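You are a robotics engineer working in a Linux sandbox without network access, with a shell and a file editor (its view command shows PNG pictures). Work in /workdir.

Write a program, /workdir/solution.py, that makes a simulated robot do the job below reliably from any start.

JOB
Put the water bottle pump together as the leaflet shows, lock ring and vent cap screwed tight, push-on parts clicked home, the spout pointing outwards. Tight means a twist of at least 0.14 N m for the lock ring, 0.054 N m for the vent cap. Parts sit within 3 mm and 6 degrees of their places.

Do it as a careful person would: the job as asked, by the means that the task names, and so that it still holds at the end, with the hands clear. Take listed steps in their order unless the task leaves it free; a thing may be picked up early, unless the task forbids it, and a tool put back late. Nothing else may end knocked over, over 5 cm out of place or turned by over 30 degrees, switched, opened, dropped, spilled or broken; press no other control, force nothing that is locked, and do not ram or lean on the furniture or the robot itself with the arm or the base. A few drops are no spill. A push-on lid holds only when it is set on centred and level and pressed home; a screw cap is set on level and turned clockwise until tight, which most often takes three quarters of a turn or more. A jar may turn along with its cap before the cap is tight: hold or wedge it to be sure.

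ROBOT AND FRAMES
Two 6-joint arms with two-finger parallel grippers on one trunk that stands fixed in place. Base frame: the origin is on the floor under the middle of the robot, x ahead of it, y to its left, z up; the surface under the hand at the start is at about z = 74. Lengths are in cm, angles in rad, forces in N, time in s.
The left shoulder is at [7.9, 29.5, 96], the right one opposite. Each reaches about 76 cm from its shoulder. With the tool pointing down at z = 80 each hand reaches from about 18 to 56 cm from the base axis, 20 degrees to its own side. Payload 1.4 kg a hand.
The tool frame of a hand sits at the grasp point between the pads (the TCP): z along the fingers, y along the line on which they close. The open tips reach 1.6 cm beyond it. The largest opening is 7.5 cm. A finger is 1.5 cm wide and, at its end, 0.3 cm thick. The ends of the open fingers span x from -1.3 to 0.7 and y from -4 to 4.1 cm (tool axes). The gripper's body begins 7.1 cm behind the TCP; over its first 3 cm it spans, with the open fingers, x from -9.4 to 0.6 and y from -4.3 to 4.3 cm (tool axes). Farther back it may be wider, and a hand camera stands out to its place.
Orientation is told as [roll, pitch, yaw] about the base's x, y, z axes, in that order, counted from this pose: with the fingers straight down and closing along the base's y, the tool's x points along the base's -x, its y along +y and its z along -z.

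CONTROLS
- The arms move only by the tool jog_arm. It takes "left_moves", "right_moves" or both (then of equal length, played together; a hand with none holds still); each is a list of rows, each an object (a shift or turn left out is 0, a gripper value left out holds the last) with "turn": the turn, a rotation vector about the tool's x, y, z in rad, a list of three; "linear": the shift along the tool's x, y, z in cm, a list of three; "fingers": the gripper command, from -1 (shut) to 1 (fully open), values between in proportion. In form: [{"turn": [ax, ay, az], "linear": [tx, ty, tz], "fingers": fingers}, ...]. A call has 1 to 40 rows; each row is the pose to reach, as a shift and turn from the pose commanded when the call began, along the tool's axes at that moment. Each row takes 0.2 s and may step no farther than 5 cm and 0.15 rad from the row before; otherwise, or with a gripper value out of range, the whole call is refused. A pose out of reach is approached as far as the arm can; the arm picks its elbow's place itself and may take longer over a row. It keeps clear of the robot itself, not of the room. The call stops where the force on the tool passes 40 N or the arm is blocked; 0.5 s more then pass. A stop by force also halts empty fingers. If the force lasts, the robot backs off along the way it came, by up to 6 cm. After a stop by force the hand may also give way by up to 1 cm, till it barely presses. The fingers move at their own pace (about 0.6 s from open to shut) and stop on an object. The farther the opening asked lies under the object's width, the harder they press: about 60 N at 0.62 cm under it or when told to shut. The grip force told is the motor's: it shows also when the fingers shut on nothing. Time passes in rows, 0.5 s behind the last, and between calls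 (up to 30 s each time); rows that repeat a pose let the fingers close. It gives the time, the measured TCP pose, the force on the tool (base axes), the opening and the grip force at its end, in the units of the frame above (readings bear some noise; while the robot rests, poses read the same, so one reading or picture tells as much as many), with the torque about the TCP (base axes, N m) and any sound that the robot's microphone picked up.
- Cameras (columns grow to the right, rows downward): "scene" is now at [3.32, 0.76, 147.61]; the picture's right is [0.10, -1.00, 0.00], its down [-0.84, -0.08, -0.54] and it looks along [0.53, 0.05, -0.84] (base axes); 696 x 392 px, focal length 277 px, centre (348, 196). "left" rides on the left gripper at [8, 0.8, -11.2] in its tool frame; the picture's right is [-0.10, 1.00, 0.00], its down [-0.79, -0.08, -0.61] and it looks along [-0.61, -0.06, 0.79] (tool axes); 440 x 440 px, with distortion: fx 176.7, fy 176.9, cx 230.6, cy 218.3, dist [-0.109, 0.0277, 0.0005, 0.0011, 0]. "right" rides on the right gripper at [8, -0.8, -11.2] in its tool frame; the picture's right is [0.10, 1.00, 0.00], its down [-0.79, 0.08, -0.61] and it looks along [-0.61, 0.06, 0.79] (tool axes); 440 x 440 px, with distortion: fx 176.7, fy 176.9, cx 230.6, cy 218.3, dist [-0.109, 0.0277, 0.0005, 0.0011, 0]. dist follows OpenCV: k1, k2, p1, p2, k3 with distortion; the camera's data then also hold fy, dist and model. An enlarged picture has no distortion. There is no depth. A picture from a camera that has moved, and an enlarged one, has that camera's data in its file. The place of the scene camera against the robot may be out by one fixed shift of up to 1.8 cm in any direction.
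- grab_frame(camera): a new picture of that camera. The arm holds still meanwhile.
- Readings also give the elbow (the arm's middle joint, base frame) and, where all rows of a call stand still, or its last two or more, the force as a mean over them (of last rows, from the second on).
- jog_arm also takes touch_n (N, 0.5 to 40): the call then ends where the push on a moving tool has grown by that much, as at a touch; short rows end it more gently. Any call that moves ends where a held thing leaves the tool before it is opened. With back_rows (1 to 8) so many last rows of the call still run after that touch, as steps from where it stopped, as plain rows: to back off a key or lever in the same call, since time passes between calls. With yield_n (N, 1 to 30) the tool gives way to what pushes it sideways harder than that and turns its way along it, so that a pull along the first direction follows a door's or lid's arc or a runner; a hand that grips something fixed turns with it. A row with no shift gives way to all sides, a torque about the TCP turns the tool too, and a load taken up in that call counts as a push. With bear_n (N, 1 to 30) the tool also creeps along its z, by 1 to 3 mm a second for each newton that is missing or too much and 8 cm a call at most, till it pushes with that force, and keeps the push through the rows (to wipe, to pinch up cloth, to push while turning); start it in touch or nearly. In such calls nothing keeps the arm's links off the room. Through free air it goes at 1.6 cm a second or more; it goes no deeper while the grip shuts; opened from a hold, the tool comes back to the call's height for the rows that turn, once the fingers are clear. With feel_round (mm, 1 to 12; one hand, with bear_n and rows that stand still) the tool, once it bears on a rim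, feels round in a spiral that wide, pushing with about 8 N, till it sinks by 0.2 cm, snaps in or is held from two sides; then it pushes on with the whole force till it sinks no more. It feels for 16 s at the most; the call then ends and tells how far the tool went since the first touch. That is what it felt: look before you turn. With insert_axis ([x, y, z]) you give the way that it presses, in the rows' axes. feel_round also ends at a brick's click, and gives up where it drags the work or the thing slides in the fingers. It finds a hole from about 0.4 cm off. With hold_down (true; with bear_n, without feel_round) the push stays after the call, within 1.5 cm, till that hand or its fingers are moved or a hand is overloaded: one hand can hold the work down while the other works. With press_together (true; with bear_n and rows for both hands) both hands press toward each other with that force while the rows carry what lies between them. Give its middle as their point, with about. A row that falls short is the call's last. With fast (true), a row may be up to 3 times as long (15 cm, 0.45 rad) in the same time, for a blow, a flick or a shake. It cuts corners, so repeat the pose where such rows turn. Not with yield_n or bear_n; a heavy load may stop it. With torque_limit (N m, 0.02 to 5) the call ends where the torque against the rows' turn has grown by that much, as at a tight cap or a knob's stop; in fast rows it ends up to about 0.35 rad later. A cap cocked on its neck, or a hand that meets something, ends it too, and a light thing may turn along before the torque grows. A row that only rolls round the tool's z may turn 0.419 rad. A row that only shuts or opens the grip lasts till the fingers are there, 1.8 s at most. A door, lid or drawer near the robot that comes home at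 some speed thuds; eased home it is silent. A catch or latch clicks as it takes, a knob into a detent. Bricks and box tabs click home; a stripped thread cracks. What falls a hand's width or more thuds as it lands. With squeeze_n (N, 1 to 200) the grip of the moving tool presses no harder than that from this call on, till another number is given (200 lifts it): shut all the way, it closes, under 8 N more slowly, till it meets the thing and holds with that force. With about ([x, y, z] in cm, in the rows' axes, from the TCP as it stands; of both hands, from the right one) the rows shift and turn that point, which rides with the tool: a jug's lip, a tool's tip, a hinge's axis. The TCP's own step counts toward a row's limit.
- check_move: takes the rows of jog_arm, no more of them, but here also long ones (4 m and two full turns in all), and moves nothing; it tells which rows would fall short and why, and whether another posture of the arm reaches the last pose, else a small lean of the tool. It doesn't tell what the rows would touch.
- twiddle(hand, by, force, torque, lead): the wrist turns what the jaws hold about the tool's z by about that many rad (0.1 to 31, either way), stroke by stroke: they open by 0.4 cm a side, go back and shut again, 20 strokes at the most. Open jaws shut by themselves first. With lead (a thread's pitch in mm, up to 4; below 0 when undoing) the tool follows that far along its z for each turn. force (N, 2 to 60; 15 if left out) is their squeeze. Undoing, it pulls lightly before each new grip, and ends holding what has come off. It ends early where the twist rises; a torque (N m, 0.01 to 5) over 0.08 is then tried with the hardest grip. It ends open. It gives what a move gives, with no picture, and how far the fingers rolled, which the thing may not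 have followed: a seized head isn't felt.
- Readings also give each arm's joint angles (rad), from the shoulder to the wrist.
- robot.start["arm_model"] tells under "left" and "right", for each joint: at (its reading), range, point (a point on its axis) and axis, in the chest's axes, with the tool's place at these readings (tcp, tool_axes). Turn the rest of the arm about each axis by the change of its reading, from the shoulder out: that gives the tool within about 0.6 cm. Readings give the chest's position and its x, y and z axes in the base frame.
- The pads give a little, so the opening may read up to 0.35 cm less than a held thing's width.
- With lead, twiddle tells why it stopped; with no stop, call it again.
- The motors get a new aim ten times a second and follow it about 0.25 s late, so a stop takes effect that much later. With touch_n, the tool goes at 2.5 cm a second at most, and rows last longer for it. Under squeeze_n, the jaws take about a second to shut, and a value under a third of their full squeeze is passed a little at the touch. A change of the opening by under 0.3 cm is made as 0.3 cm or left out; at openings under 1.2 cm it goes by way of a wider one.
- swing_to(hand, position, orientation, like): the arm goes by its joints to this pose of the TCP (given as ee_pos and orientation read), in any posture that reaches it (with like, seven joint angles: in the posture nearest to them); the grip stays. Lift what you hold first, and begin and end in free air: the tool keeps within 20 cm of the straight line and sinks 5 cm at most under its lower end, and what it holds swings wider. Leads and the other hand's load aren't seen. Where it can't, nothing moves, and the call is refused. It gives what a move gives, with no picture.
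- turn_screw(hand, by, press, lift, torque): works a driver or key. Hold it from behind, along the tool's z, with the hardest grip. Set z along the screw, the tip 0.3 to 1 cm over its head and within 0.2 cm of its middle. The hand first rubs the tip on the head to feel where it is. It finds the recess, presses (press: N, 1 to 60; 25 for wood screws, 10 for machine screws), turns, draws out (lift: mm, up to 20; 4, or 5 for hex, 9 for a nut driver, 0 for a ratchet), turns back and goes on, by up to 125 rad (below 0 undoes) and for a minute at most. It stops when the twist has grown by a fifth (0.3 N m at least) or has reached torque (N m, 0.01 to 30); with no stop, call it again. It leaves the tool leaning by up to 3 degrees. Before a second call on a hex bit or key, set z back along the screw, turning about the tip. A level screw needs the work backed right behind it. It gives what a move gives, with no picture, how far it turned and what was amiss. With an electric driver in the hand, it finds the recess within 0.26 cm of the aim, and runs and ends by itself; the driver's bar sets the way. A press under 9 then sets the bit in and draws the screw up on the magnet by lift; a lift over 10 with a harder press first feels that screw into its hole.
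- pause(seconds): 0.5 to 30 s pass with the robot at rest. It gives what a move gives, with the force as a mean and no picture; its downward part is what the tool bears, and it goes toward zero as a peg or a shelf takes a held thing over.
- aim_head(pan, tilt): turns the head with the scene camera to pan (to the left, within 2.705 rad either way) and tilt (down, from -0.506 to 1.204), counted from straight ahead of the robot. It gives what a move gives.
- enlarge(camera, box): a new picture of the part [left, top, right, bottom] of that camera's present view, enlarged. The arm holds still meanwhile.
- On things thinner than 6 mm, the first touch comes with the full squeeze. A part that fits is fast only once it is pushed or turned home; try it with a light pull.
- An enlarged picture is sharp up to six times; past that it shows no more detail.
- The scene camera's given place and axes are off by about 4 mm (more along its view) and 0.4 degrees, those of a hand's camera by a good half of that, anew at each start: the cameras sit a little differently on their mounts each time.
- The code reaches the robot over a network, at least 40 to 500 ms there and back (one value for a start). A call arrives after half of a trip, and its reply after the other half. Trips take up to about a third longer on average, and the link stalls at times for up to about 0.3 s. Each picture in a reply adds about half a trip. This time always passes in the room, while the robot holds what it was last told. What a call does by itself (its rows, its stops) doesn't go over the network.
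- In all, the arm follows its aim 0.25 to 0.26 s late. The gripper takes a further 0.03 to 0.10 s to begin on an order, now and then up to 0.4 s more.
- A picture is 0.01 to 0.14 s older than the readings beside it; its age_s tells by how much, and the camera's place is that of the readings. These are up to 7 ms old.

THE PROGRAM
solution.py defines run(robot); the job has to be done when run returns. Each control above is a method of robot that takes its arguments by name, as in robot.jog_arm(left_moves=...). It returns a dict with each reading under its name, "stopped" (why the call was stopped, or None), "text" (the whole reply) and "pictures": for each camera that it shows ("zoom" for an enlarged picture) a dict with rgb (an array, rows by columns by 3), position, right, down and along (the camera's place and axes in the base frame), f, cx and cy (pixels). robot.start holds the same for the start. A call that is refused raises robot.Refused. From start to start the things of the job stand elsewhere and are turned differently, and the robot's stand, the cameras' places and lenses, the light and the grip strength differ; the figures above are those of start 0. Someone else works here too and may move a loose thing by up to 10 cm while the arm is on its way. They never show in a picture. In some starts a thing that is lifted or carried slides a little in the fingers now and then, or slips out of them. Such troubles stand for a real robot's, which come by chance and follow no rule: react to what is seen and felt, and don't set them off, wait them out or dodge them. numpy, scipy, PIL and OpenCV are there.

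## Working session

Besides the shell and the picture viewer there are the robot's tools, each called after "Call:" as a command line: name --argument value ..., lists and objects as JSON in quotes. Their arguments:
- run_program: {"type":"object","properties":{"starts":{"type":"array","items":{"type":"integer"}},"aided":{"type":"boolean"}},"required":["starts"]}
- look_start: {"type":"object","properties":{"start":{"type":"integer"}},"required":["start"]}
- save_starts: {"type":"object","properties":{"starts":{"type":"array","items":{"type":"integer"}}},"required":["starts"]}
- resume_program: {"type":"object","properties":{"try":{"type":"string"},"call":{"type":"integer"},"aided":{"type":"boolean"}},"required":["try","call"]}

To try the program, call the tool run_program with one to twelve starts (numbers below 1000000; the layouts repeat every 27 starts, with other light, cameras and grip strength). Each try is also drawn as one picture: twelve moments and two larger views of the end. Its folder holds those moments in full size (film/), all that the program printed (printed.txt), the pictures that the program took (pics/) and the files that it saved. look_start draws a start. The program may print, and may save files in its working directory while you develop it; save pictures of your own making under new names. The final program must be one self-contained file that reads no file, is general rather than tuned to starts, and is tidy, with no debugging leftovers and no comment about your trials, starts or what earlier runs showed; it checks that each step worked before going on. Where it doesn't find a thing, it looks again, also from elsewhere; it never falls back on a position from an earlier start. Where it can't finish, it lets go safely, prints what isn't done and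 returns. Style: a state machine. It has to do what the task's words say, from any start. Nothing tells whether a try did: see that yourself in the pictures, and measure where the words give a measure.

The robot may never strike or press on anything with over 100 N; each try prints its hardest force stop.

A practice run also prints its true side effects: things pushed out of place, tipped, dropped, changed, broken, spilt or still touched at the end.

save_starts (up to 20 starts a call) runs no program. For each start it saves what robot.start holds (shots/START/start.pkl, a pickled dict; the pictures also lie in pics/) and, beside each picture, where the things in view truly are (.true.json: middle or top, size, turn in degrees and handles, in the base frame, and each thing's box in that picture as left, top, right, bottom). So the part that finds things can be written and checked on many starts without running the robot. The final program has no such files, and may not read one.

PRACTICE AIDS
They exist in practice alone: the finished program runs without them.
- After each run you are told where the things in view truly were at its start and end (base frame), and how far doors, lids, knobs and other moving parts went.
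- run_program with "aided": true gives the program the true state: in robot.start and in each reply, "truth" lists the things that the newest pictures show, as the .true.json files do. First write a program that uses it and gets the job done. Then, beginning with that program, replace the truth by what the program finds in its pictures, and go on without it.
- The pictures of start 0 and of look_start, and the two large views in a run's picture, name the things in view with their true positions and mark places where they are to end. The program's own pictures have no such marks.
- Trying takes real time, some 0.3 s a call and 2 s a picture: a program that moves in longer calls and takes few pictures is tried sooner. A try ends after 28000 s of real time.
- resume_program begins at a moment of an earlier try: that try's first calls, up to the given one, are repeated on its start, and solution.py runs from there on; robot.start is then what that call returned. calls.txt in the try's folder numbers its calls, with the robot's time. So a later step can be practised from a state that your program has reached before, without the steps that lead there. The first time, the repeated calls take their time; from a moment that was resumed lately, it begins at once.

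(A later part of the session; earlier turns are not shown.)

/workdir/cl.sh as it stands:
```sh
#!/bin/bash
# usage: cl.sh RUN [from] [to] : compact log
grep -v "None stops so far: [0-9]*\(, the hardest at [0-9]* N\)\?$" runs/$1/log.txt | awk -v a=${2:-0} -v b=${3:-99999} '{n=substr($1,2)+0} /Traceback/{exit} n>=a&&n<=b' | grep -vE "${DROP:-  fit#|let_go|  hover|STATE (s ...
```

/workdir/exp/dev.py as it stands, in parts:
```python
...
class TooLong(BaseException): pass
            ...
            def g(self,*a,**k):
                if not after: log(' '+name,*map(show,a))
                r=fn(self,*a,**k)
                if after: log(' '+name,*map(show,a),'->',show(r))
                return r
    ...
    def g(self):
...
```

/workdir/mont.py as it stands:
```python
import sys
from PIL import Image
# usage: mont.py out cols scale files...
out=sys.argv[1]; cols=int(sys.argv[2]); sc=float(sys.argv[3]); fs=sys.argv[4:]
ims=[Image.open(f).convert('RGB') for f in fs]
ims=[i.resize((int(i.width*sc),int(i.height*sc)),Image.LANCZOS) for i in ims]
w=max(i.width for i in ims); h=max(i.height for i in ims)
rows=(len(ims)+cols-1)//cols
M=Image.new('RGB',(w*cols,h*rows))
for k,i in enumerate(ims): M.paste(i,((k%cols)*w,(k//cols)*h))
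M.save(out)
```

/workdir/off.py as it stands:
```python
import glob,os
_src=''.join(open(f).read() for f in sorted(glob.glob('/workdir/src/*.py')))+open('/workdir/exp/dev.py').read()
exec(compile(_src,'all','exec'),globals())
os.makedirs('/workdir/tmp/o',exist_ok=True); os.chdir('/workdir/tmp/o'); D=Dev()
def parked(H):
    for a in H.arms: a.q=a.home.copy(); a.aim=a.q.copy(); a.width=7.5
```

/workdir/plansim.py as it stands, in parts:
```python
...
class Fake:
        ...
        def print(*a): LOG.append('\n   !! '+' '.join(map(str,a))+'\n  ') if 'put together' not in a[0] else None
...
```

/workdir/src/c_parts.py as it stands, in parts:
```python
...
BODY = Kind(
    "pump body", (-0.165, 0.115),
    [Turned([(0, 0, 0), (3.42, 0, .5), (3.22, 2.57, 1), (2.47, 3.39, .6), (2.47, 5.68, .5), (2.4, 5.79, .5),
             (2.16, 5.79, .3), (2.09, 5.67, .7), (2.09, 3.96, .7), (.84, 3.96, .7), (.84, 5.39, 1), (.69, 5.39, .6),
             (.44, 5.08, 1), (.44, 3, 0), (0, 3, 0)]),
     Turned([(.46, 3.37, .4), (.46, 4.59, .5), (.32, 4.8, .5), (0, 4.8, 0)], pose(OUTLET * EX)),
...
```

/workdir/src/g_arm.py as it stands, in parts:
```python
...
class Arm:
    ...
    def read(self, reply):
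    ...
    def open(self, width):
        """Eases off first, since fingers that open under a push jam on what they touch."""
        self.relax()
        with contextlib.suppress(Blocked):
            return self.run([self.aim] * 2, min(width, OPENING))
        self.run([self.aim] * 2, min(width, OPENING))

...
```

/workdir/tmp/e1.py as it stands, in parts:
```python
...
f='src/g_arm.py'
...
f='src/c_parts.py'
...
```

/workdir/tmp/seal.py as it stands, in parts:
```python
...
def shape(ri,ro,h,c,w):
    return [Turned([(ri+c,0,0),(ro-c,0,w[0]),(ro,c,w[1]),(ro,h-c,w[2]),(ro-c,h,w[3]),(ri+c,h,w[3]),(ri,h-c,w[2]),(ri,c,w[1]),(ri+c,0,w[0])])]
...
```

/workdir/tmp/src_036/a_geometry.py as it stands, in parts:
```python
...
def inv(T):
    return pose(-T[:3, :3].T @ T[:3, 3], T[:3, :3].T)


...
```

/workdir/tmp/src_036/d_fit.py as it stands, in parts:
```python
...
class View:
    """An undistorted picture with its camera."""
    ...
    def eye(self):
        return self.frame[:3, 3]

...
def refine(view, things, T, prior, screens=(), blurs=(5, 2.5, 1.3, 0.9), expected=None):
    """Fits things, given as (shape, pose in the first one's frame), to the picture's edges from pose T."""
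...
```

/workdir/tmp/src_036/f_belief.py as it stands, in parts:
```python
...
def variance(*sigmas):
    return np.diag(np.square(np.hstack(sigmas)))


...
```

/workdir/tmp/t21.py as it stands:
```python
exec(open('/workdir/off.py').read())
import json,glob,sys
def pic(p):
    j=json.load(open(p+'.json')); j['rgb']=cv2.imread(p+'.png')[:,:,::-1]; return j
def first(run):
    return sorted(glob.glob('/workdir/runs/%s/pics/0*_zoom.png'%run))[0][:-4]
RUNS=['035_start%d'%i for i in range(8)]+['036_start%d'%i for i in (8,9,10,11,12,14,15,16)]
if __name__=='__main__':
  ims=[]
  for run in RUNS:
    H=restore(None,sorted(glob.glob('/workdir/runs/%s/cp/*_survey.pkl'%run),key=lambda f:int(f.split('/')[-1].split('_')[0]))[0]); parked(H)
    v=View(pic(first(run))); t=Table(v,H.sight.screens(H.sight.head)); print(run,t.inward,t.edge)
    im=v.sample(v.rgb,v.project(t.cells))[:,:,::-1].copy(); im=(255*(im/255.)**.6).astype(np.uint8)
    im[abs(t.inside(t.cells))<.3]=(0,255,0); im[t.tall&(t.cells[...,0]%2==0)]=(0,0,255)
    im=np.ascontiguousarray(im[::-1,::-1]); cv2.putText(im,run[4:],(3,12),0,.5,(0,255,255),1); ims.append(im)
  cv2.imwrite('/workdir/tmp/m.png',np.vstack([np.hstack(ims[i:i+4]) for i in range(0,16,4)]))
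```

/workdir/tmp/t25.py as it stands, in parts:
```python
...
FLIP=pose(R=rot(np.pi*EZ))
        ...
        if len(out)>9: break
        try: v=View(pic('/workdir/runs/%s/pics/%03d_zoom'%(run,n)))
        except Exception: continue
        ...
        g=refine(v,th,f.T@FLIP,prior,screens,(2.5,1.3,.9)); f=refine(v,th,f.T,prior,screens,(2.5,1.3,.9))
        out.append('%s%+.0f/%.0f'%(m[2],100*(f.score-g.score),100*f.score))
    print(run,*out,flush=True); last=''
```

```bash
cd /workdir; head -16 runs/037_start19/calls.txt | cut -c1-100; ls runs/037_start19/pics | grep png | head -16 | tr '\n' ' '; head -14 runs/037_start19/log.txt | cut -c1-80; python - <<'E'
import pickle
for r in pickle.load(open('/workdir/runs/037_start19/rec.pkl','rb'))[:6]: print(r[:2])
E
```

```text
1 1.2 s aim_head
2 1.4 s grab_frame
3 4.4 s jog_arm
4 7.3 s jog_arm
5 7.5 s enlarge
6 8.0 s enlarge
7 8.4 s enlarge
8 9.0 s enlarge
9 9.4 s enlarge
10 9.8 s enlarge
11 10.2 s enlarge
12 11.2 s enlarge
13 12.6 s enlarge
14 15.7 s jog_arm
15 15.9 s enlarge
16 16.2 s enlarge
000_left.png 000_right.png 000_scene.png 002_scene.png 006_zoom.png 007_zoom.png 008_zoom.png 009_zoom.png 010_zoom.png 011_zoom.png 012_zoom.png 013_zoom.png 014_zoom.png 017_zoom.png 018_zoom.png 019_zoom.png [2 1] STATE wake seal ring real 1
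[6 7]   fit#1 s seal ring 0.76 198 [ 0.23 -0.   -0.58] [-0.  -0.2  0. ]
[6 7]  search seal ring   -> True
[7 7]   fit#2 s dish 0.72 148 [-0.52 -0.22  0.96] [ 0.1 -0.4 -0.8]
[7 7]  search dish    -> True
[7 7]   fit#3 s valve cage 0.77 118 [ 0.06  0.01 -0.1 ] [-0.1 -0.2  0.1]
[7 7]  search valve cage    -> True
[8 7]   fit#4 s lock ring 0.91 157 [-0.05 -0.04  0.07] [-0.1 -0.2 -0.1]
[8 7]  search lock ring     -> True
[9 7]   fit#5 s vent cap 0.92 48 [ 0.1  -0.05 -0.18] [-0.  -0.2 -0.2]
[9 7]  search vent cap   -> True
[10 7]   fit#6 s press top 0.84 184 [-0.09 -0.02  0.13] [-0.  -0.4 -0.1]
[10 7]  search press top   -> True
[11 7]   fit#7 s spout 0.74 136 [ 0.28 -0.1  -0.36] [ 0.6 -0.3 -0. ]
(1, 'aim_head')
(3, 'jog_arm')
(4, 'jog_arm')
(14, 'jog_arm')
(18, 'jog_arm')
(20, 'jog_arm')
```

```bash
cd /workdir; cat >> off.py <<'E'
import json
def zoom_of(run,n,_c={}):
    if run not in _c:
        calls=[int(l.split()[0]) for l in open('/workdir/runs/%s/calls.txt'%run) if 'enlarge' in l]
        _c[run]=dict(zip(calls,sorted(glob.glob('/workdir/runs/%s/pics/*_zoom.png'%run),key=lambda f:int(f.split('/')[-1].split('_')[0]))))
    p=_c[run][n][:-4]; j=json.load(open(p+'.json')); j['rgb']=cv2.imread(p+'.png')[:,:,::-1]; return View(j)
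E
python - <<'E'
s=open('/workdir/tmp/t25.py').read()
s=s.replace("v=View(pic('/workdir/runs/%s/pics/%03d_zoom'%(run,n)))","v=zoom_of(run,n)")
s=s.replace("        out.append('%s%+.0f/%.0f'%(m[2],100*(f.score-g.score),100*f.score))","""        T=max(f,g,key=lambda f:f.score).T; T=T@FLIP if T[:3,0]@f.T[:3,0]<0 else T
        tight=np.linalg.inv(variance(.05,.05,.05,.005,.005,.05)); sc=screens+[(BODY.shape[:1],T)]
        a,b=(refine(v,[(BODY.shape[1:],np.eye(4))],S,tight,sc,(2.5,1.3,.9)) for S in (T,T@FLIP))
        out.append('%s%+.0f(%+.0f)/%.0f'%(m[2],100*(f.score-g.score),100*(a.score-b.score),100*f.score))""")
open('/workdir/tmp/t25.py','w').write(s)
E
export OMP_NUM_THREADS=1; python tmp/t25.py 0 > tmp/a.txt & python tmp/t25.py 1 > tmp/b.txt; wait; cat tmp/a.txt tmp/b.txt
```

```text
036_start8 s+13(+54)/83 l+9(+38)/74 s+13(+53)/82 l+12(+47)/78 s+13(+54)/82 s+13(+54)/82 s+13(+53)/82 s+13(+53)/82
036_start10 s+10(+41)/79 r+11(+49)/65 r+9(+37)/73 r+8(+25)/66 s+10(+40)/79 s+11(+42)/79 l+10(+37)/58 l+11(+41)/60 s+4(+19)/56 l+10(+39)/60
036_start14 s+10(+44)/80 l+11(+54)/82 r+8(+54)/82 s+1(+0)/85 r+4(+19)/62 r+7(+40)/62
036_start16 s+15(+36)/76 r+8(+50)/81 r+14(+60)/74 r+13(+51)/62 r+13(+48)/59 s+4(+15)/56 r+13(+62)/59 r+13(+51)/59 r+13(+46)/67 r+12(+49)/72
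037_start2 s+13(+52)/85 r+16(+57)/79 r+13(+50)/59 r+13(+56)/62
037_start12 s+11(+46)/79 r+12(+57)/67 r+8(+32)/71 r+11(+42)/75 r+12(+48)/74 r+11(+63)/78 s+13(+47)/78 s+11(+47)/78 r+14(+53)/62 r+14(+51)/57
037_start18 s+13(+53)/83 l+18(+60)/86 s+13(+51)/83 l+14(+59)/75 l+14(+58)/76
036_start9 s+8(+39)/82 r+10(+42)/71 r+9(+56)/84 r+14(+58)/75 s+8(+38)/81 r+9(+40)/69 r+7(+32)/62 s+6(+18)/63 r+5(+33)/64 r+7(+35)/66
036_start11 s+9(+38)/79 r+9(+38)/69 r+12(+49)/68 r+9(+34)/71 r+8(+33)/72 r+14(+51)/74 s+9(+37)/78 r+7(+35)/59 r+8(+36)/54 s+4(+16)/54
036_start15 s+9(+36)/81 l+8(+55)/83 r+13(+62)/84 s+9(+34)/81 l+6(+33)/71 l+6(+28)/71
037_start0 s+12(+54)/81 l+14(+59)/78 r+5(+38)/75 s+12(+52)/82 s+12(+53)/82 l+11(+49)/62 l+11(+56)/57 s+12(+51)/64 l+13(+63)/59 l+13(+56)/56
037_start5 s+9(+36)/79 r+12(+47)/68 r+11(+40)/71 r+8(+34)/75 r+8(+30)/70 s+8(+34)/78 s+8(+34)/78 r+10(+44)/57 r+10(+51)/56 s+7(+28)/60
037_start17 s+13(+53)/83 l+10(+42)/71 l+16(+66)/77 s+13(+54)/84 l+12(+49)/60 l+12(+50)/62 s+13(+55)/69 l+12(+48)/60 l+12(+39)/60 l+9(+47)/59
037_start19 s-13(-48)/70 l-5(-56)/74 l+0(+7)/71 l-10(-25)/65 r-17(-52)/69 r-16(-65)/68 s-13(-46)/70 r-12(-68)/60 r-0(-1)/61
```

```bash
cd /workdir; grep -n -B5 "TROUBLE" runs/037_start12/log.txt | grep -v "  hover" | cut -c1-170 | head -50; DROP="let_go|  hover|station| s (dish|valve cage|lock|vent|press|spout|bellows|riser)" ./cl.sh 037_start5 85 200 | head -70
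```

```text
297-[310 428]   fit#165 s riser pipe 0.73 116 [ 0.04 -0.03 -0.08] [ 0.   0.4 -0.1]
298-[310 428] STATE fetch bellows real 245
299-[310 428]  station bellows -> left
300-[310 428]  take bellows left 0.00
301-[312 433]   fit#166 l bellows 0.21 448 [ 0.25  1.99 -0.07] [-0.  -0.3 -0.1]
302:[312 433] TROUBLE Lost('the bellows is not where it was') reach < take < pick < bring < fetch
--
657-[889 1668]  hand_over right
658-[890 1668]   fit#308 r spout 0.87 197 [-0.03 -0.1   0.13] [-0.2  0.5  0.2]
659-[892 1673]   fit#309 r spout 0.80 242 [0.16 0.25 0.44] [ 1.6 -0.7  0.2]
660-[893 1673]   fit#310 s spout 0.78 159 [0.53 0.03 0.06] [-0.6 -1.6  0.4]
661-[893 1673]  take spout left 0.00
662:[893 1673] TROUBLE Setback("out of the left arm's reach") travel < reach < take < hand_over < bring < fetch
--
690-[926 1722]  hand_over right
691-[927 1722]   fit#323 r spout 0.86 206 [-0.1  -0.05  0.17] [-0.5  0.4  0.4]
692-[929 1727]   fit#324 r spout 0.76 241 [0.12 0.31 0.49] [ 1.4 -0.5  0.5]
693-[930 1727]   fit#325 s spout 0.80 155 [ 0.46 -0.1   0.  ] [-0.5 -2.2  0.3]
694-[930 1727]  take spout left 0.00
695:[930 1727] TROUBLE Setback("out of the left arm's reach") travel < reach < take < hand_over < bring < fetch
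--
723-[962 1774]  hand_over right
724-[963 1774]   fit#338 r spout 0.86 206 [-0.09 -0.03  0.26] [-0.3  0.2  0.5]
725-[965 1779]   fit#339 r spout 0.77 242 [0.15 0.29 0.53] [ 1.4 -0.5  0.5]
726-[966 1779]   fit#340 s spout 0.81 152 [ 0.4  -0.09  0.01] [-0.6 -2.1  0.3]
727-[966 1779]  take spout left 0.00
728:[966 1779] TROUBLE Setback("out of the left arm's reach") travel < reach < take < hand_over < bring < fetch
--
752-[995 1820]   fit#350 r spout 0.87 206 [-0.1  -0.03  0.2 ] [-0.3  0.3  0.5]
753-[997 1826]   fit#351 r spout 0.75 242 [0.26 0.32 0.52] [ 1.3 -0.4  0.4]
754-[998 1826]   fit#352 s spout 0.80 153 [ 0.34 -0.17 -0.02] [-0.5 -1.8  0.3]
755-[998 1826]  take spout left 0.00
756-[1000 1830]   fit#353 l spout 0.41 211 [-0.8   0.63 -0.26] [-1.3 -3.5  1.2]
757:[1000 1830] TROUBLE Lost('the spout is not where it was') reach < take < hand_over < bring < fetch
87 descend [-0.17  0.   -0.18  0.03 -0.43  0.25] F [-2. -3.  2.  0.  8. -1.]
89 STATE fit seal ring
90 land right 
91 fit#58 r pump body 0.69 604 [ 0.1   0.05 -0.03] [ 0.2 -0.2 -0.3]
92 fit#59 r seal ring 0.58 539 [ 0.45  0.31 -0.63] [ 2.6 -3.3  0.1]
102 fit#60 r pump body 0.69 529 [-0.08  0.   -0.13] [0.1 0.1 0.2]
103 fit#61 r seal ring 0.57 543 [-0.1  -0.03 -0.2 ] [ 0.9 -0.1  0.1]
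104 fit#62 s pump body 0.71 396 [ 0.06 -0.   -0.09] [ 0.2 -0.2  0.2]
105 fit#63 s seal ring 0.72 116 [-0.26 -0.26  0.52] [-0.   5.8 -2.2]
114 fit#64 r pump body 0.68 546 [-0.02 -0.    0.01] [0.1 0.2 0.1]
115 fit#65 r seal ring 0.57 545 [ 0.29  0.18 -0.47] [-0.1 -4.4 -0.8]
119 fit#66 r pump body 0.70 546 [-0.06  0.1  -0.03] [0.2 0.1 0.1]
120 fit#67 r seal ring 0.58 551 [ 0.03  0.08 -0.02] [ 0.  -0.4 -0. ]
121 descend [-0.06  0.1  -0.07 -0.04 -0.52  0.08] F [-4. -2.  1.  5.  3.  8.]
121 leave right
123 STATE check seal ring
124 fit#68 r pump body 0.70 728 [ 0.03  0.03 -0.11] [ 0.   0.1 -0. ]
125 fit#69 r seal ring 0.45 349 [ 0.02  0.01 -0.11] [-0.9  0.9 -0. ]
127 fit#70 r pump body 0.70 726 [-0.08 -0.22 -0.13] [-0.3  0.5 -0. ]
128 fit#71 r seal ring 0.45 344 [ 0.03 -0.01 -0.06] [ 0.5 -0.2 -0. ]
128 inspect right seal ring -> False
128 TROUBLE Lost('the seal ring is not where it was') check
128 STATE recover seal ring
130 STATE survey seal ring
136 fit#79 s pump body 0.75 550 [ 0.02 -0.   -0.02] [-0.2 -0.1  0.1]
136 search seal ring   -> False
136 seek seal ring
138 fit#81 r pump body 0.70 867 [ 0.13 -0.16  0.15] [-0.3  0.2  0.1]
139 fit#82 r seal ring 0.54 250 [-0.12 -0.01  0.2 ] [-0.4  2.1 -0. ]
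143 search seal ring   -> False
146 search seal ring   -> False
148 search seal ring   -> False
151 search seal ring   -> False
154 search seal ring   -> False
157 search seal ring   -> False
160 search seal ring   -> False
162 search seal ring   -> False
163 TROUBLE Setback('the seal ring is nowhere to be seen') survey
163 STATE recover seal ring
163 STATE survey seal ring
169 fit#90 s pump body 0.75 562 [ 0.03 -0.01 -0.03] [-0.2 -0.1  0.1]
169 search seal ring   -> False
169 seek seal ring
171 fit#92 r pump body 0.65 872 [ 0.07 -0.09  0.12] [-0.2  0.3 -0.1]
172 fit#93 r seal ring 0.50 252 [-0.1  -0.03  0.14] [-1.2  1.9  0. ]
176 search seal ring   -> False
179 fit#94 l seal ring 0.00 0 [0. 0. 0.] [0. 0. 0.]
179 search seal ring   -> True
180 STATE fetch seal ring
180 take seal ring right 0.00
182 fit#95 r seal ring 0.06 513 [ 0.03 -0.04 -0.03] [-0.   0.1  0.1]
182 TROUBLE Lost('the seal ring is not where it was') reach < take < pick < bring < fetch
182 STATE recover seal ring
184 STATE survey seal ring
186 fit#96 s seal ring 0.30 159 [10.45  8.1   0.01] [-0.  -0.   0.1]
189 fit#104 s pump body 0.75 553 [ 0.02 -0.   -0.03] [-0.1 -0.1  0.1]
190 search seal ring   -> False
190 seek seal ring
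192 fit#106 r pump body 0.70 869 [ 0.05 -0.08  0.11] [-0.1  0.3  0.1]
193 fit#107 r seal ring 0.56 233 [-0.14  0.01  0.11] [ 0.2  1.7 -0. ]
194 STATE fetch seal ring
194 STATE check seal ring
196 fit#108 r pump body 0.72 801 [ 0.04  0.13 -0.01] [ 0.   0.3 -0.2]
197 fit#109 r seal ring 0.65 260 [ 0.08 -0.02 -0.16] [-1.1 -0.7 -0. ]
197 inspect right seal ring -> True
197 off seat 0.06 -0.08 0.022 clicked False
197 STATE advance seal ring
198 STATE survey valve ball
```

```bash
cd /workdir; R=runs/037_start; python mont.py tmp/m.png 6 0.9 ${R}5/ov/0{59,61,69,71,82,93}.jpg ${R}5/ov/{094,107,109}.jpg ${R}12/ov/{309,310,353}.jpg; for r in runs/036_* runs/037_*; do echo $r $(awk '/STATE check seal/{f=1} /STATE (advance|recover|mend)/{f=0} f&&/fit#.* seal ring/{printf "%s ",$7}' $r/log.txt); done
```

```text
runs/036_start10 0.68 0.67
runs/036_start11 0.43 0.38 0.52
runs/036_start12 0.74 0.75 0.66 0.63
runs/036_start14 0.76 0.73 0.74 0.72
runs/036_start15 0.33 0.73 0.63 0.66
runs/036_start16 0.32 0.71
runs/036_start8
runs/036_start9 0.34 0.37 0.81 0.71 0.74
runs/037_start0 0.73 0.72 0.73 0.74
runs/037_start12 0.74 0.74 0.73 0.70
runs/037_start17 0.75 0.76 0.63 0.64
runs/037_start18 0.54 0.79 0.73 0.75
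runs/037_start19 0.53 0.73 0.72 0.73
runs/037_start2 0.72 0.69
runs/037_start5 0.45 0.45 0.65
runs/037_start8 0.48 0.74 0.68 0.67
```

View /workdir/tmp/m.png

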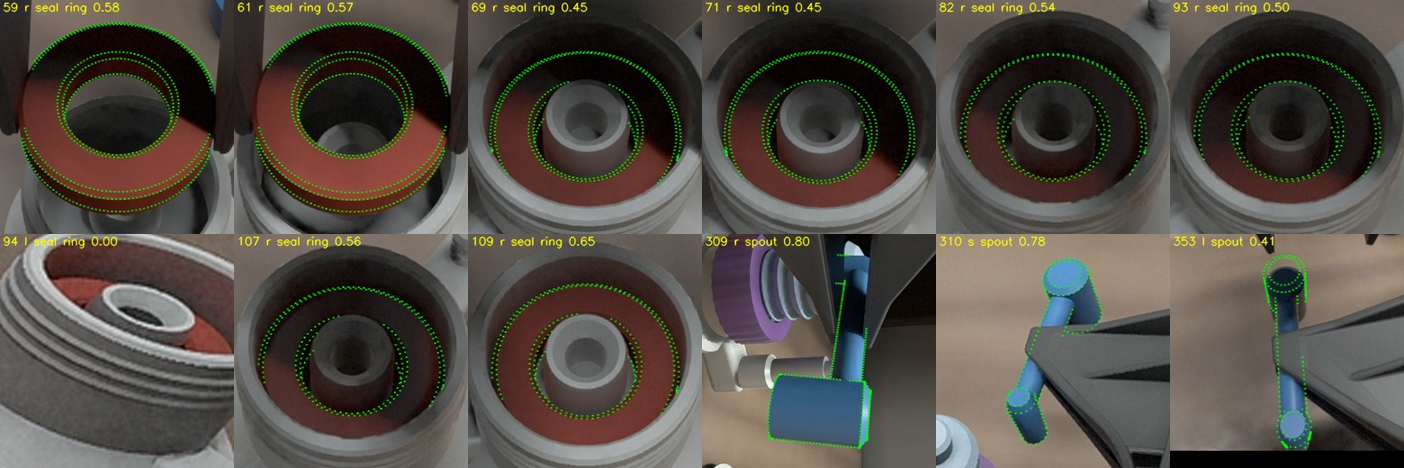

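```bash
cd /workdir && wc -l src/* && cat src/a_geometry.py src/b_shapes.py src/c_parts.py
```

```text
   104 src/a_geometry.py
   161 src/b_shapes.py
   145 src/c_parts.py
   141 src/d_fit.py
    65 src/e_chain.py
   145 src/f_belief.py
   327 src/g_arm.py
   344 src/h_sight.py
   151 src/i_plan.py
   218 src/j_hands.py
   307 src/k_bench.py
   269 src/l_fit.py
   171 src/m_job.py
  2548 total
import contextlib
import itertools
import re

import cv2
import numpy as np
from scipy import ndimage
from scipy.spatial import ConvexHull
from scipy.spatial.distance import cdist
from scipy.spatial.transform import Rotation

# ---------------------------------------------------------------- geometry
# Lengths are in cm and angles in rad. A pose is a 4 x 4 matrix.

EX, EY, EZ = np.eye(3)
DOWN = np.diag([-1.0, 1.0, -1.0])      # tool axes with the fingers straight down
TABLE = 74.0


def norm(v):
    return float(np.sqrt(np.dot(v, v)))


def unit(v):
    return np.asarray(v, float) / max(norm(v), 1e-12)


def cross(a, b):
    return np.array([a[1] * b[2] - a[2] * b[1], a[2] * b[0] - a[0] * b[2], a[0] * b[1] - a[1] * b[0]])


def rot(v):
    """The rotation matrix of a rotation vector."""
    return cv2.Rodrigues(np.array(v, float))[0]


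def rotvec(R):
    s = 0.5 * np.array([R[2, 1] - R[1, 2], R[0, 2] - R[2, 0], R[1, 0] - R[0, 1]])
    c = 0.5 * (R[0, 0] + R[1, 1] + R[2, 2] - 1)
    if c < -0.9:
        return Rotation.from_matrix(R[:3, :3]).as_rotvec()
    return unit(s) * np.arctan2(norm(s), c)


def swing(a, b):
    """The shortest rotation that takes direction a to direction b."""
    c = cross(a, b)
    return rot(unit(c) * np.arctan2(norm(c), np.dot(a, b)))


def pose(t=(0, 0, 0), R=None):
    T = np.eye(4)
    T[:3, 3] = t
    if R is not None:
        T[:3, :3] = R
    return T


def inv(T):
    return pose(-T[:3, :3].T @ T[:3, 3], T[:3, :3].T)


def apply(T, points):
    return np.asarray(points, float) @ T[:3, :3].T + T[:3, 3]


def nudged(T, d):
    """T shifted by d[:3] and turned about its own origin by d[3:], both in the outer frame."""
    return pose(T[:3, 3] + d[:3], rot(d[3:]) @ T[:3, :3])


def gap(A, B):
    """The shift and turn that take pose B to pose A."""
    return np.r_[A[:3, 3] - B[:3, 3], rotvec(A[:3, :3] @ B[:3, :3].T)]


def lifted(T, height):
    return pose(T[:3, 3] + height * EZ, T[:3, :3])


def heading(angle):
    return np.array([np.cos(angle), np.sin(angle), 0.0])


def azimuth(v):
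    return float(np.arctan2(v[1], v[0]))


def wrap(angle):
    return (angle + np.pi) % (2 * np.pi) - np.pi


def angle_between(a, b):
    return float(np.arctan2(norm(cross(a, b)), np.dot(a, b)))


def tool_axes(yaw, lean=0.0):
    """Tool axes turned by yaw about the vertical, the fingertips then leant away from the camera's side."""
    return rot(heading(yaw - np.pi / 2) * lean) @ rot(EZ * yaw) @ DOWN


def tool_yaw(T):
    return azimuth(T[:3, 1]) - np.pi / 2


# ---------------------------------------------------------------- shapes

class Turned:
    """A solid of revolution. The profile (r, z, weight) runs with the material on its left;
    the weight tells how far the circle through that corner is trusted as an edge."""

    def __init__(self, profile, frame=None, outline=1.0, solid=True):
        p = np.array(profile, float)
        self.r, self.z, self.weight = p.T
        self.frame = np.eye(4) if frame is None else frame
        self.outline, self.solid = outline, solid
        d = np.diff(p[:, :2], axis=0)
        self.length = np.hypot(*d.T)
        self.normal = np.c_[d[:, 1], -d[:, 0]] / self.length[:, None]
        n = np.r_[self.normal[:1], self.normal] + np.r_[self.normal, self.normal[-1:]]
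        self.corner_normal = n / np.hypot(*n.T)[:, None]

    def edges(self, eye, step):
        """Rows of point, tangent, outward normal and weight for the edges as seen from eye."""
        c = apply(inv(self.frame), eye)
        rows = []
        for r, z, w, (nr, nz) in zip(self.r, self.z, self.weight, self.corner_normal):
            if w > 0:
                a = np.linspace(0, 2 * np.pi, max(12, int(2 * np.pi * r / step)), endpoint=False)
                co, si, one = np.cos(a), np.sin(a), np.ones_like(a)
                rows.append(np.c_[r * co, r * si, z * one, -si, co, 0 * one, nr * co, nr * si, nz * one, w * one])
        for i, (nr, nz) in enumerate(self.normal):
            if self.outline == 0 or nr < 0.3 or self.length[i] < 0.3:
                continue
            k = (self.r[i] - nz * (c[2] - self.z[i]) / nr) / max(np.hypot(c[0], c[1]), 1e-6)
            if abs(k) < 0.97:
                count = max(1, int(self.length[i] / step))
                s = (np.arange(count)[:, None] + 0.5) / count
                for a in azimuth(c) + np.arccos(k) * np.array([1, -1]):
                    out = heading(a)
                    p0, p1 = (self.r[j] * out + self.z[j] * EZ for j in (i, i + 1))
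                    rest = np.r_[unit(p1 - p0), nr * out + nz * EZ, self.outline]
                    rows.append(np.c_[p0 + s * (p1 - p0), np.tile(rest, (count, 1))])
        rows = np.vstack(rows) if rows else np.zeros((0, 10))
        R = self.frame[:3, :3]
        return np.c_[apply(self.frame, rows[:, :3]), rows[:, 3:6] @ R.T, rows[:, 6:9] @ R.T, rows[:, 9]]

    def hides(self, points, eye):
        if not self.solid:
            return np.zeros(len(points), bool)
        back = inv(self.frame)
        p = apply(back, points)
        d = apply(back, eye) - p
        x, y, z, dx, dy, dz = (v[:, None] for v in (*p.T, *d.T))
        r0, r1, z0, z1 = self.r[:-1], self.r[1:], self.z[:-1], self.z[1:]
        flat = abs(z1 - z0) < 1e-6
        with np.errstate(all="ignore"):
            t = (z0[flat] - z) / dz
            r = np.hypot(x + t * dx, y + t * dy)
            hit = ((t > 0) & (t < 1) & ((r - r0[flat]) * (r - r1[flat]) <= 0)).any(1)
            r0, r1, z0, z1 = r0[~flat], r1[~flat], z0[~flat], z1[~flat]
            slope = (r1 - r0) / (z1 - z0)
            m, dm = r0 + slope * (z - z0), slope * dz
            a, b, c = dx * dx + dy * dy - dm * dm, x * dx + y * dy - m * dm, x * x + y * y - m * m
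            root = np.sqrt(b * b - a * c)
            for t in ((-b - root) / a, (-b + root) / a):
                h = z + t * dz
                hit |= ((t > 0) & (t < 1) & ((h - z0) * (h - z1) <= 0)).any(1)
        return hit


class Hull:
    """A convex solid that only hides what lies behind it."""

    def __init__(self, corners):
        self.planes = np.unique(ConvexHull(corners).equations.round(6), axis=0)

    def edges(self, eye, step):
        return np.zeros((0, 10))

    def hides(self, points, eye):
        a = points @ self.planes[:, :3].T + self.planes[:, 3]
        b = self.planes[:, :3] @ eye + self.planes[:, 3]
        with np.errstate(all="ignore"):
            t = a / (a - b)
        enter = np.where((a > 0) & (b <= 0), t, 0).max(1)
        leave = np.where((a <= 0) & (b > 0), t, 1).min(1)
        return (enter < leave) & ~((a > 0) & (b > 0)).any(1)


class Wire:
    """Edges along a chain of points; it hides nothing."""

    def __init__(self, points):
        self.points = np.array(points, float)

    def edges(self, eye, step):
        rows = []
        for a, b in zip(self.points, self.points[1:]):
            count = max(1, int(norm(b - a) / step))
            s = (np.arange(count)[:, None] + 0.5) / count
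            rows.append(np.c_[a + s * (b - a), np.tile(np.r_[unit(b - a), unit(eye - a), 1], (count, 1))])
        return np.vstack(rows)

    def hides(self, points, eye):
        return np.zeros(len(points), bool)


class Ball:
    def __init__(self, centre, radius):
        self.centre, self.radius = np.array(centre, float), radius

    def edges(self, eye, step):
        d = eye - self.centre
        R, k = swing(EZ, unit(d)), self.radius / norm(d)
        a = np.linspace(0, 2 * np.pi, max(24, int(2 * np.pi * self.radius / step)), endpoint=False)
        co, si, one = np.cos(a), np.sin(a), np.ones_like(a)
        n = np.c_[co * np.sqrt(1 - k * k), si * np.sqrt(1 - k * k), k * one] @ R.T
        return np.c_[self.centre + self.radius * n, np.c_[-si, co, 0 * one] @ R.T, n, one]

    def hides(self, points, eye):
        d, m = eye - points, self.centre - points
        t = np.clip((m * d).sum(1) / (d * d).sum(1), 0, 1)
        return np.linalg.norm(m - t[:, None] * d, axis=1) < self.radius


class Beads:
    """Spheres (x, y, z, radius) that only hide what lies behind them."""

    def __init__(self, beads):
        self.beads = beads

    def hides(self, points, eye):
        d, m = points - eye, self.beads[:, :3] - eye
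        length, along = (d * d).sum(1)[:, None], d @ m.T
        t = np.clip(along / length, 0, 1)
        return ((m * m).sum(1) - 2 * t * along + t * t * length < self.beads[:, 3] ** 2).any(1)


def rod(a, b, radius):
    """The outline of a rounded edge from a to b."""
    a, b = np.array(a, float), np.array(b, float)
    return Turned([(radius, 0, 0), (radius, norm(b - a), 0)], pose(a, swing(EZ, unit(b - a))), solid=False)


def rounded_bar(x0, x1, half, z0, z1, radius):
    """A bar along x with rounded edges, open at x0."""
    x, y, zs = x1 - np.sign(x1) * radius, half - radius, (z0 + radius, z1 - radius)
    rods = [rod((x0, s * y, z), (x, s * y, z), radius) for s in (-1, 1) for z in zs]
    rods += [rod((x, -y, z), (x, y, z), radius) for z in zs]
    rods += [rod((x, s * y, zs[0]), (x, s * y, zs[1]), radius) for s in (-1, 1)]
    corners = np.array([(u, s * y, z) for u in (x0, x) for s in (-1, 1) for z in zs])
    return rods + [Hull(np.vstack([corners + s * radius * e for e in np.eye(3) for s in (-1, 1)]))]


def hidden(things, points, eye):
    """Which points lie behind any of the things, each given as (shape, pose)."""
    out = np.zeros(len(points), bool)
    for shape, T in things:
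        back = inv(T)
        p, c = apply(back, points), apply(back, eye)
        for piece in shape:
            out |= piece.hides(p, c)
    return out



# ---------------------------------------------------------------- the parts of the pump
# A part's frame has its origin in the middle of its foot and z up as it sits in the pump.
# The body's x runs along its outlet arm, the spout's x along its tube.

OUTLET, VENT = 5.03, -4.83
DISH_FLOOR = 0.4
NECK, PUMP_TOP = 5.79, 12.0     # the heights of the body's rim and of the bellows' stem
BELLOWS_TOP = 6.0               # the height of the bellows' shoulder
LIP, LIP_RADIUS = 1.55, 1.91    # the height and the inner radius of the lock ring's lip
TUBE = 2.02 * EZ        # where the spout's tube meets its axis
TIPPED = rot(EY * np.pi / 2)


class Kind:
    """What is known of a part beforehand.

    colour: log(red / green) and log(blue / green), less those of the table top.
    bulk: upright cylinders (x, foot, top, radius) that enclose it.
    width, hold, squeeze: the grip's width, the height of the TCP over its foot, and the grip's force.
    play: how much wider the fingers open to go round it.
    seat: its place in the body's frame. entry: the height over that at which it first engages.
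    facing: the hand's yaws in the body's frame that keep clear of the pump, each with its leeway.
    brace: the end of the pump (1 outlet, -1 vent) that the other hand holds meanwhile; lean keeps clear of that hand.
    thread: how far it sinks while it is screwed on.
    lying: its other resting poses.
    """

    def __init__(self, name, colour, shape, bulk, width, hold, squeeze=30, play=1.8, seat=(0, 0, 0), entry=0.0,
                 facing=((0, np.pi),), brace=0, lean=0.0, thread=0.0, lying=(), round_=True):
        self.name, self.colour, self.shape, self.bulk = name, np.array(colour), shape, np.array(bulk, float)
        self.width, self.hold, self.squeeze, self.seat, self.entry = width, hold, squeeze, pose(seat), entry
        self.facing, self.brace, self.lean, self.thread = facing, brace, lean, thread
        self.play, self.lying, self.round = play, list(lying), round_
        rim = np.array([heading(a) for a in np.arange(12) * np.pi / 6])
        self.skin = np.vstack([r * rim + (x, 0, z) for x, z0, z1, r in bulk
                               for z in np.linspace(z0, z1, 2 + int((z1 - z0) / 1.5))])
        self.middle = (self.skin.min(0) + self.skin.max(0)) / 2
        self.radius = np.linalg.norm(self.skin - self.middle, axis=1).max()
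        self.height, self.across = self.skin[:, 2].max(), np.ptp(self.skin[:, 1])

    def allows(self, yaw):
        return any(abs(wrap(yaw - middle)) <= leeway for middle, leeway in self.facing)


def on_side(height, slope=0.0):
    return pose(height * EZ, rot(EY * slope) @ TIPPED)


def on_head(height):
    return pose(height * EZ, DOWN)


BODY = Kind(
    "pump body", (-0.165, 0.115),
    [Turned([(0, 0, 0), (3.42, 0, .5), (3.22, 2.57, 1), (2.47, 3.39, .6), (2.47, 5.68, .5), (2.4, 5.79, .5),
             (2.16, 5.79, .3), (2.09, 5.67, .7), (2.09, 3.96, .7), (.84, 3.96, .7), (.84, 5.39, 1), (.69, 5.39, .6),
             (.44, 5.08, 1), (.44, 3, 0), (0, 3, 0)]),
     Turned([(.46, 3.37, .4), (.46, 4.59, .5), (.32, 4.8, .5), (0, 4.8, 0)], pose(OUTLET * EX)),
     Turned([(.36, 3.16, .2), (.36, 4.2, .2), (.28, 4.32, .4), (0, 4.32, 0)], pose(VENT * EX), outline=0.3),
     *rounded_bar(2, 5.9, .88, 1.39, 3.37, .3), *rounded_bar(-2, -5.59, .77, 1.78, 3.16, .3)],
    [(0, 0, 2.9, 3.4), (0, 2.9, 5.8, 2.47), (3.9, 1.4, 3.4, .9), (OUTLET, 1.4, 3.4, 1), (OUTLET, 3.4, 4.8, .46),
     (-3.8, 1.8, 3.2, .8), (VENT, 1.8, 3.2, .9), (VENT, 3.2, 4.4, .4)],
    width=4.9, hold=5.6, facing=((0, 0.3), (np.pi, 0.3)), round_=False)
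SEAL = Kind(
    "seal ring", (0.55, -0.05),
    [Turned([(1.2, 0, 0), (1.9, 0, .2), (2, .1, .5), (2, .7, .8), (1.9, .8, .4), (1.2, .8, .4), (1.1, .7, .8),
             (1.1, .1, .6), (1.2, 0, 0)])],
    [(0, 0, .8, 2)], width=4.0, hold=1.85, squeeze=3, seat=(0, 0, 4.0), entry=1.6)
BALL = Kind(
    "valve ball", (-0.55, -0.08), [Ball((0, 0, .8), .8)],
    [(0, 0, 1.6, .8)], width=1.6, hold=2.05, squeeze=12, play=1.2, seat=(0, 0, 5.01))
DISH = Kind(
    "dish", (-0.17, 0.11),
    [Turned([(0, 0, 0), (1.9, 0, 0), (2.7, .92, .7), (2.6, 1.05, .7), (0, DISH_FLOOR, 0)], outline=0)],
    [(0, 0, 1.05, 2.7)], width=5.4, hold=2.0)
CAGE = Kind(
    "valve cage", (-0.02, -0.57),
    [Turned([(.9, 0, 0), (1.29, 0, .6), (1.29, .8, .4), (1.2, .81, 0), (1.2, 2.19, 0), (1.29, 2.2, .4),
             (1.29, 2.5, .3), (1.2, 2.6, .8), (0, 2.6, 0)])],
    [(0, 0, 2.6, 1.3)], width=2.58, hold=3.1, seat=(0, 0, 4.85), entry=0.6, lying=[on_side(1.29), on_head(2.6)])
BELLOWS = Kind(
    "bellows", (-0.28, 0.225),
    [Turned([(0, 0, 0), (2.01, 0, .5), (2.01, .96, 1), (1.3, .97, 0),
             *[corner for i in range(6) for corner in ((1.3, 1.13 + .81 * i, 0), (1.86, 1.535 + .81 * i, .6))],
             (1.59, 5.99, .5), (.9, 6.2, .6), (.9, 7, .8), (.72, 7.2, .6), (0, 7.2, 0)])],
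    [(0, 0, 1, 2.02), (0, 1, 6, 1.86), (0, 6, 7.2, .9)],
    width=3.7, hold=3.7, squeeze=12, seat=(0, 0, 4.8), entry=2.3, lying=[on_side(2.03, 0.035)])
RING = Kind(
    "lock ring", (0.11, 0.52),
    [Turned([(2.5, 0, 0), (2.9, 0, .5), (2.9, 1.78, 0), (2.835, 1.88, 1), (1.91, 1.88, 1), (1.91, 1.55, .5),
             (2.5, 1.54, 0), (2.5, 0, 0)], outline=0.6)],
    [(0, 0, 1.9, 2.9)], width=5.8, hold=2.15, squeeze=60, seat=(0, 0, 4.36), entry=4.3,
    brace=1, thread=0.9, lying=[on_side(2.9), on_head(1.88)])
CAP = Kind(
    "vent cap", (0.23, -0.37),
    [Turned([(0, 0, 0), (1.1, 0, .5), (1.1, 1.5, 0), (1.05, 1.6, 1), (0, 1.6, 0)], outline=0.6)],
    [(0, 0, 1.6, 1.1)], width=2.2, hold=2.05, seat=(VENT, 0, 3.2), entry=1.0,
    facing=((np.pi, 0.55),), brace=1, lean=-0.2, thread=0.4, lying=[on_side(1.1), on_head(1.6)])
PIPE = Kind(
    "riser pipe", (-0.17, 0.12),
    [Turned([(0, 1.4, 0), (.49, 1.39, 0), (.49, .1, .4), (.6, 0, .5), (.955, 0, 1), (.955, 1.6, .6), (.705, 1.8, .8),
             (.705, 4.8, .8), (.465, 4.81, .3), (.465, 5.8, .4), (.31, 6, .6), (0, 6, 0)])],
    [(0, 0, 1.7, .96), (0, 1.7, 4.8, .71), (0, 4.8, 6, .47)],
    width=1.41, hold=4.9, seat=(OUTLET, 0, 3.38), entry=1.25, facing=((0, 0.7),), brace=-1,
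    lying=[on_side(1.08, 0.078)])
SPOUT = Kind(
    "spout", (-0.45, 0.42),
    [Turned([(0, 1.4, 0), (.48, 1.39, 0), (.48, .15, .3), (.62, 0, .5), (.955, 0, 1), (.955, 2.62, .6),
             (.71, 2.82, .5), (0, 2.82, 0)]),
     Turned([(.5, 0, 0), (.5, 6.05, 0)], pose(TUBE, TIPPED)),
     Turned([(0, 0, 0), (.52, 0, 1), (.61, 2.38, .3), (.44, 2.64, .5), (0, 2.64, 0)], pose(6.05 * EX))],
    [(0, 0, 2.82, .96), (1.7, 1.5, 2.5, .5), (3, 1.5, 2.5, .5), (4.4, 1.5, 2.5, .5), (6.05, 0, 2.64, .6)],
    width=1.91, hold=2.3, seat=(OUTLET, 0, 8.18), entry=1.05, brace=-1, lean=0.14, round_=False,
    lying=[pose(0.955 * EZ, rot(EY * 0.057) @ rot(EX * s * np.pi / 2)) for s in (1, -1)])
TOP = Kind(
    "press top", (-0.62, 0.485),
    [Turned([(0, 0, 0), (2.6, 0, .6), (2.6, 1.5, 1), (2.1, 1.95, .6), (.85, 1.95, 1), (.68, 1.95, 1), (.28, 1.95, 1),
             (0, 1.95, 0)])],
    [(0, 0, 1.95, 2.6)], width=5.2, hold=1.9, seat=(0, 0, 11.0), entry=0.85,
    facing=((0, 0.8), (np.pi, 0.8)), lying=[on_side(2.6), on_head(1.95)])
STEPS = [SEAL, BALL, CAGE, BELLOWS, RING, CAP, PIPE, SPOUT, TOP]


# ---------------------------------------------------------------- the hand, in its tool frame

OPENING = 7.5
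TIP = 1.6
FINGER = np.array([(1.45, -0.55, 0.3), (0.4, -1.5, 0.48), (-1.25, -2.8, 0.76), (-3, -5.2, 1.4), (-4.4, -7.5, 1.95),
                   (-5.4, -9.4, 2.35), (-6.5, -9.4, 2.35)])     # z, far edge in x, thickness
FINGER_EDGE = 0.7                                               # the edge on the camera's side
FINGERTIPS = [Wire([(-2.74, s * 3.8, -1.23), (-.52, s * 3.75, 1.37), (.64, s * 3.75, 1.37), (.64, s * 4.01, 1.37),
                    (.64, s * 4.49, -1.25), (.64, s * 5.17, -3.2)]) for s in (-1, 1)]
FINGER_HULLS = {s: [Hull([(x, s * y, z + 0.05) for z, far, thick in rows for x in (far - 0.07, FINGER_EDGE + 0.03)
                          for y in (-0.05, thick + 0.07)]) for rows in (FINGER[:3], FINGER[2:])] for s in (-1, 1)}
PALM = [Hull([(x, y, z) for x in (-9.4, 0.7) for y in (-4.2, 4.2) for z in (-8.5, -6.1)])]
FINGER_BEADS = np.array([(x, t / 2, min(z + 0.15, TIP - t / 2), t / 2) for z, far, t in FINGER[:-1]
                         for x in np.linspace(far + t / 2, FINGER_EDGE - t / 2, 2 + int(-far / 1.3))])
HAND_BEADS = np.array([*[(x, y, -7.4, 1.3) for x in (-8.2, -5.7, -3.2, -0.6) for y in (-3, 0, 3)],
                       (-4.4, 0, -10.5, 3.2), (-4.4, 0, -13.5, 3.2), (-8.2, 0, -9.5, 1.5), (-4.4, 0, -16.6, 4.2),
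                       (1, 0, -11, 0.7), (3, 0, -11, 0.7), (5, 0, -11, 0.7)])
PLATE_CORNER = np.array([17.3, 44, 86.2])       # of the plate that carries the arms, in the base frame
PLATE = [Hull([PLATE_CORNER * (x, y, 1) - z * EZ for x in (-1, 1) for y in (-1, 1) for z in (0, 3)])]
BULKY_BEADS = len(HAND_BEADS) + 10      # those of the hand, its camera and the arm's links
```

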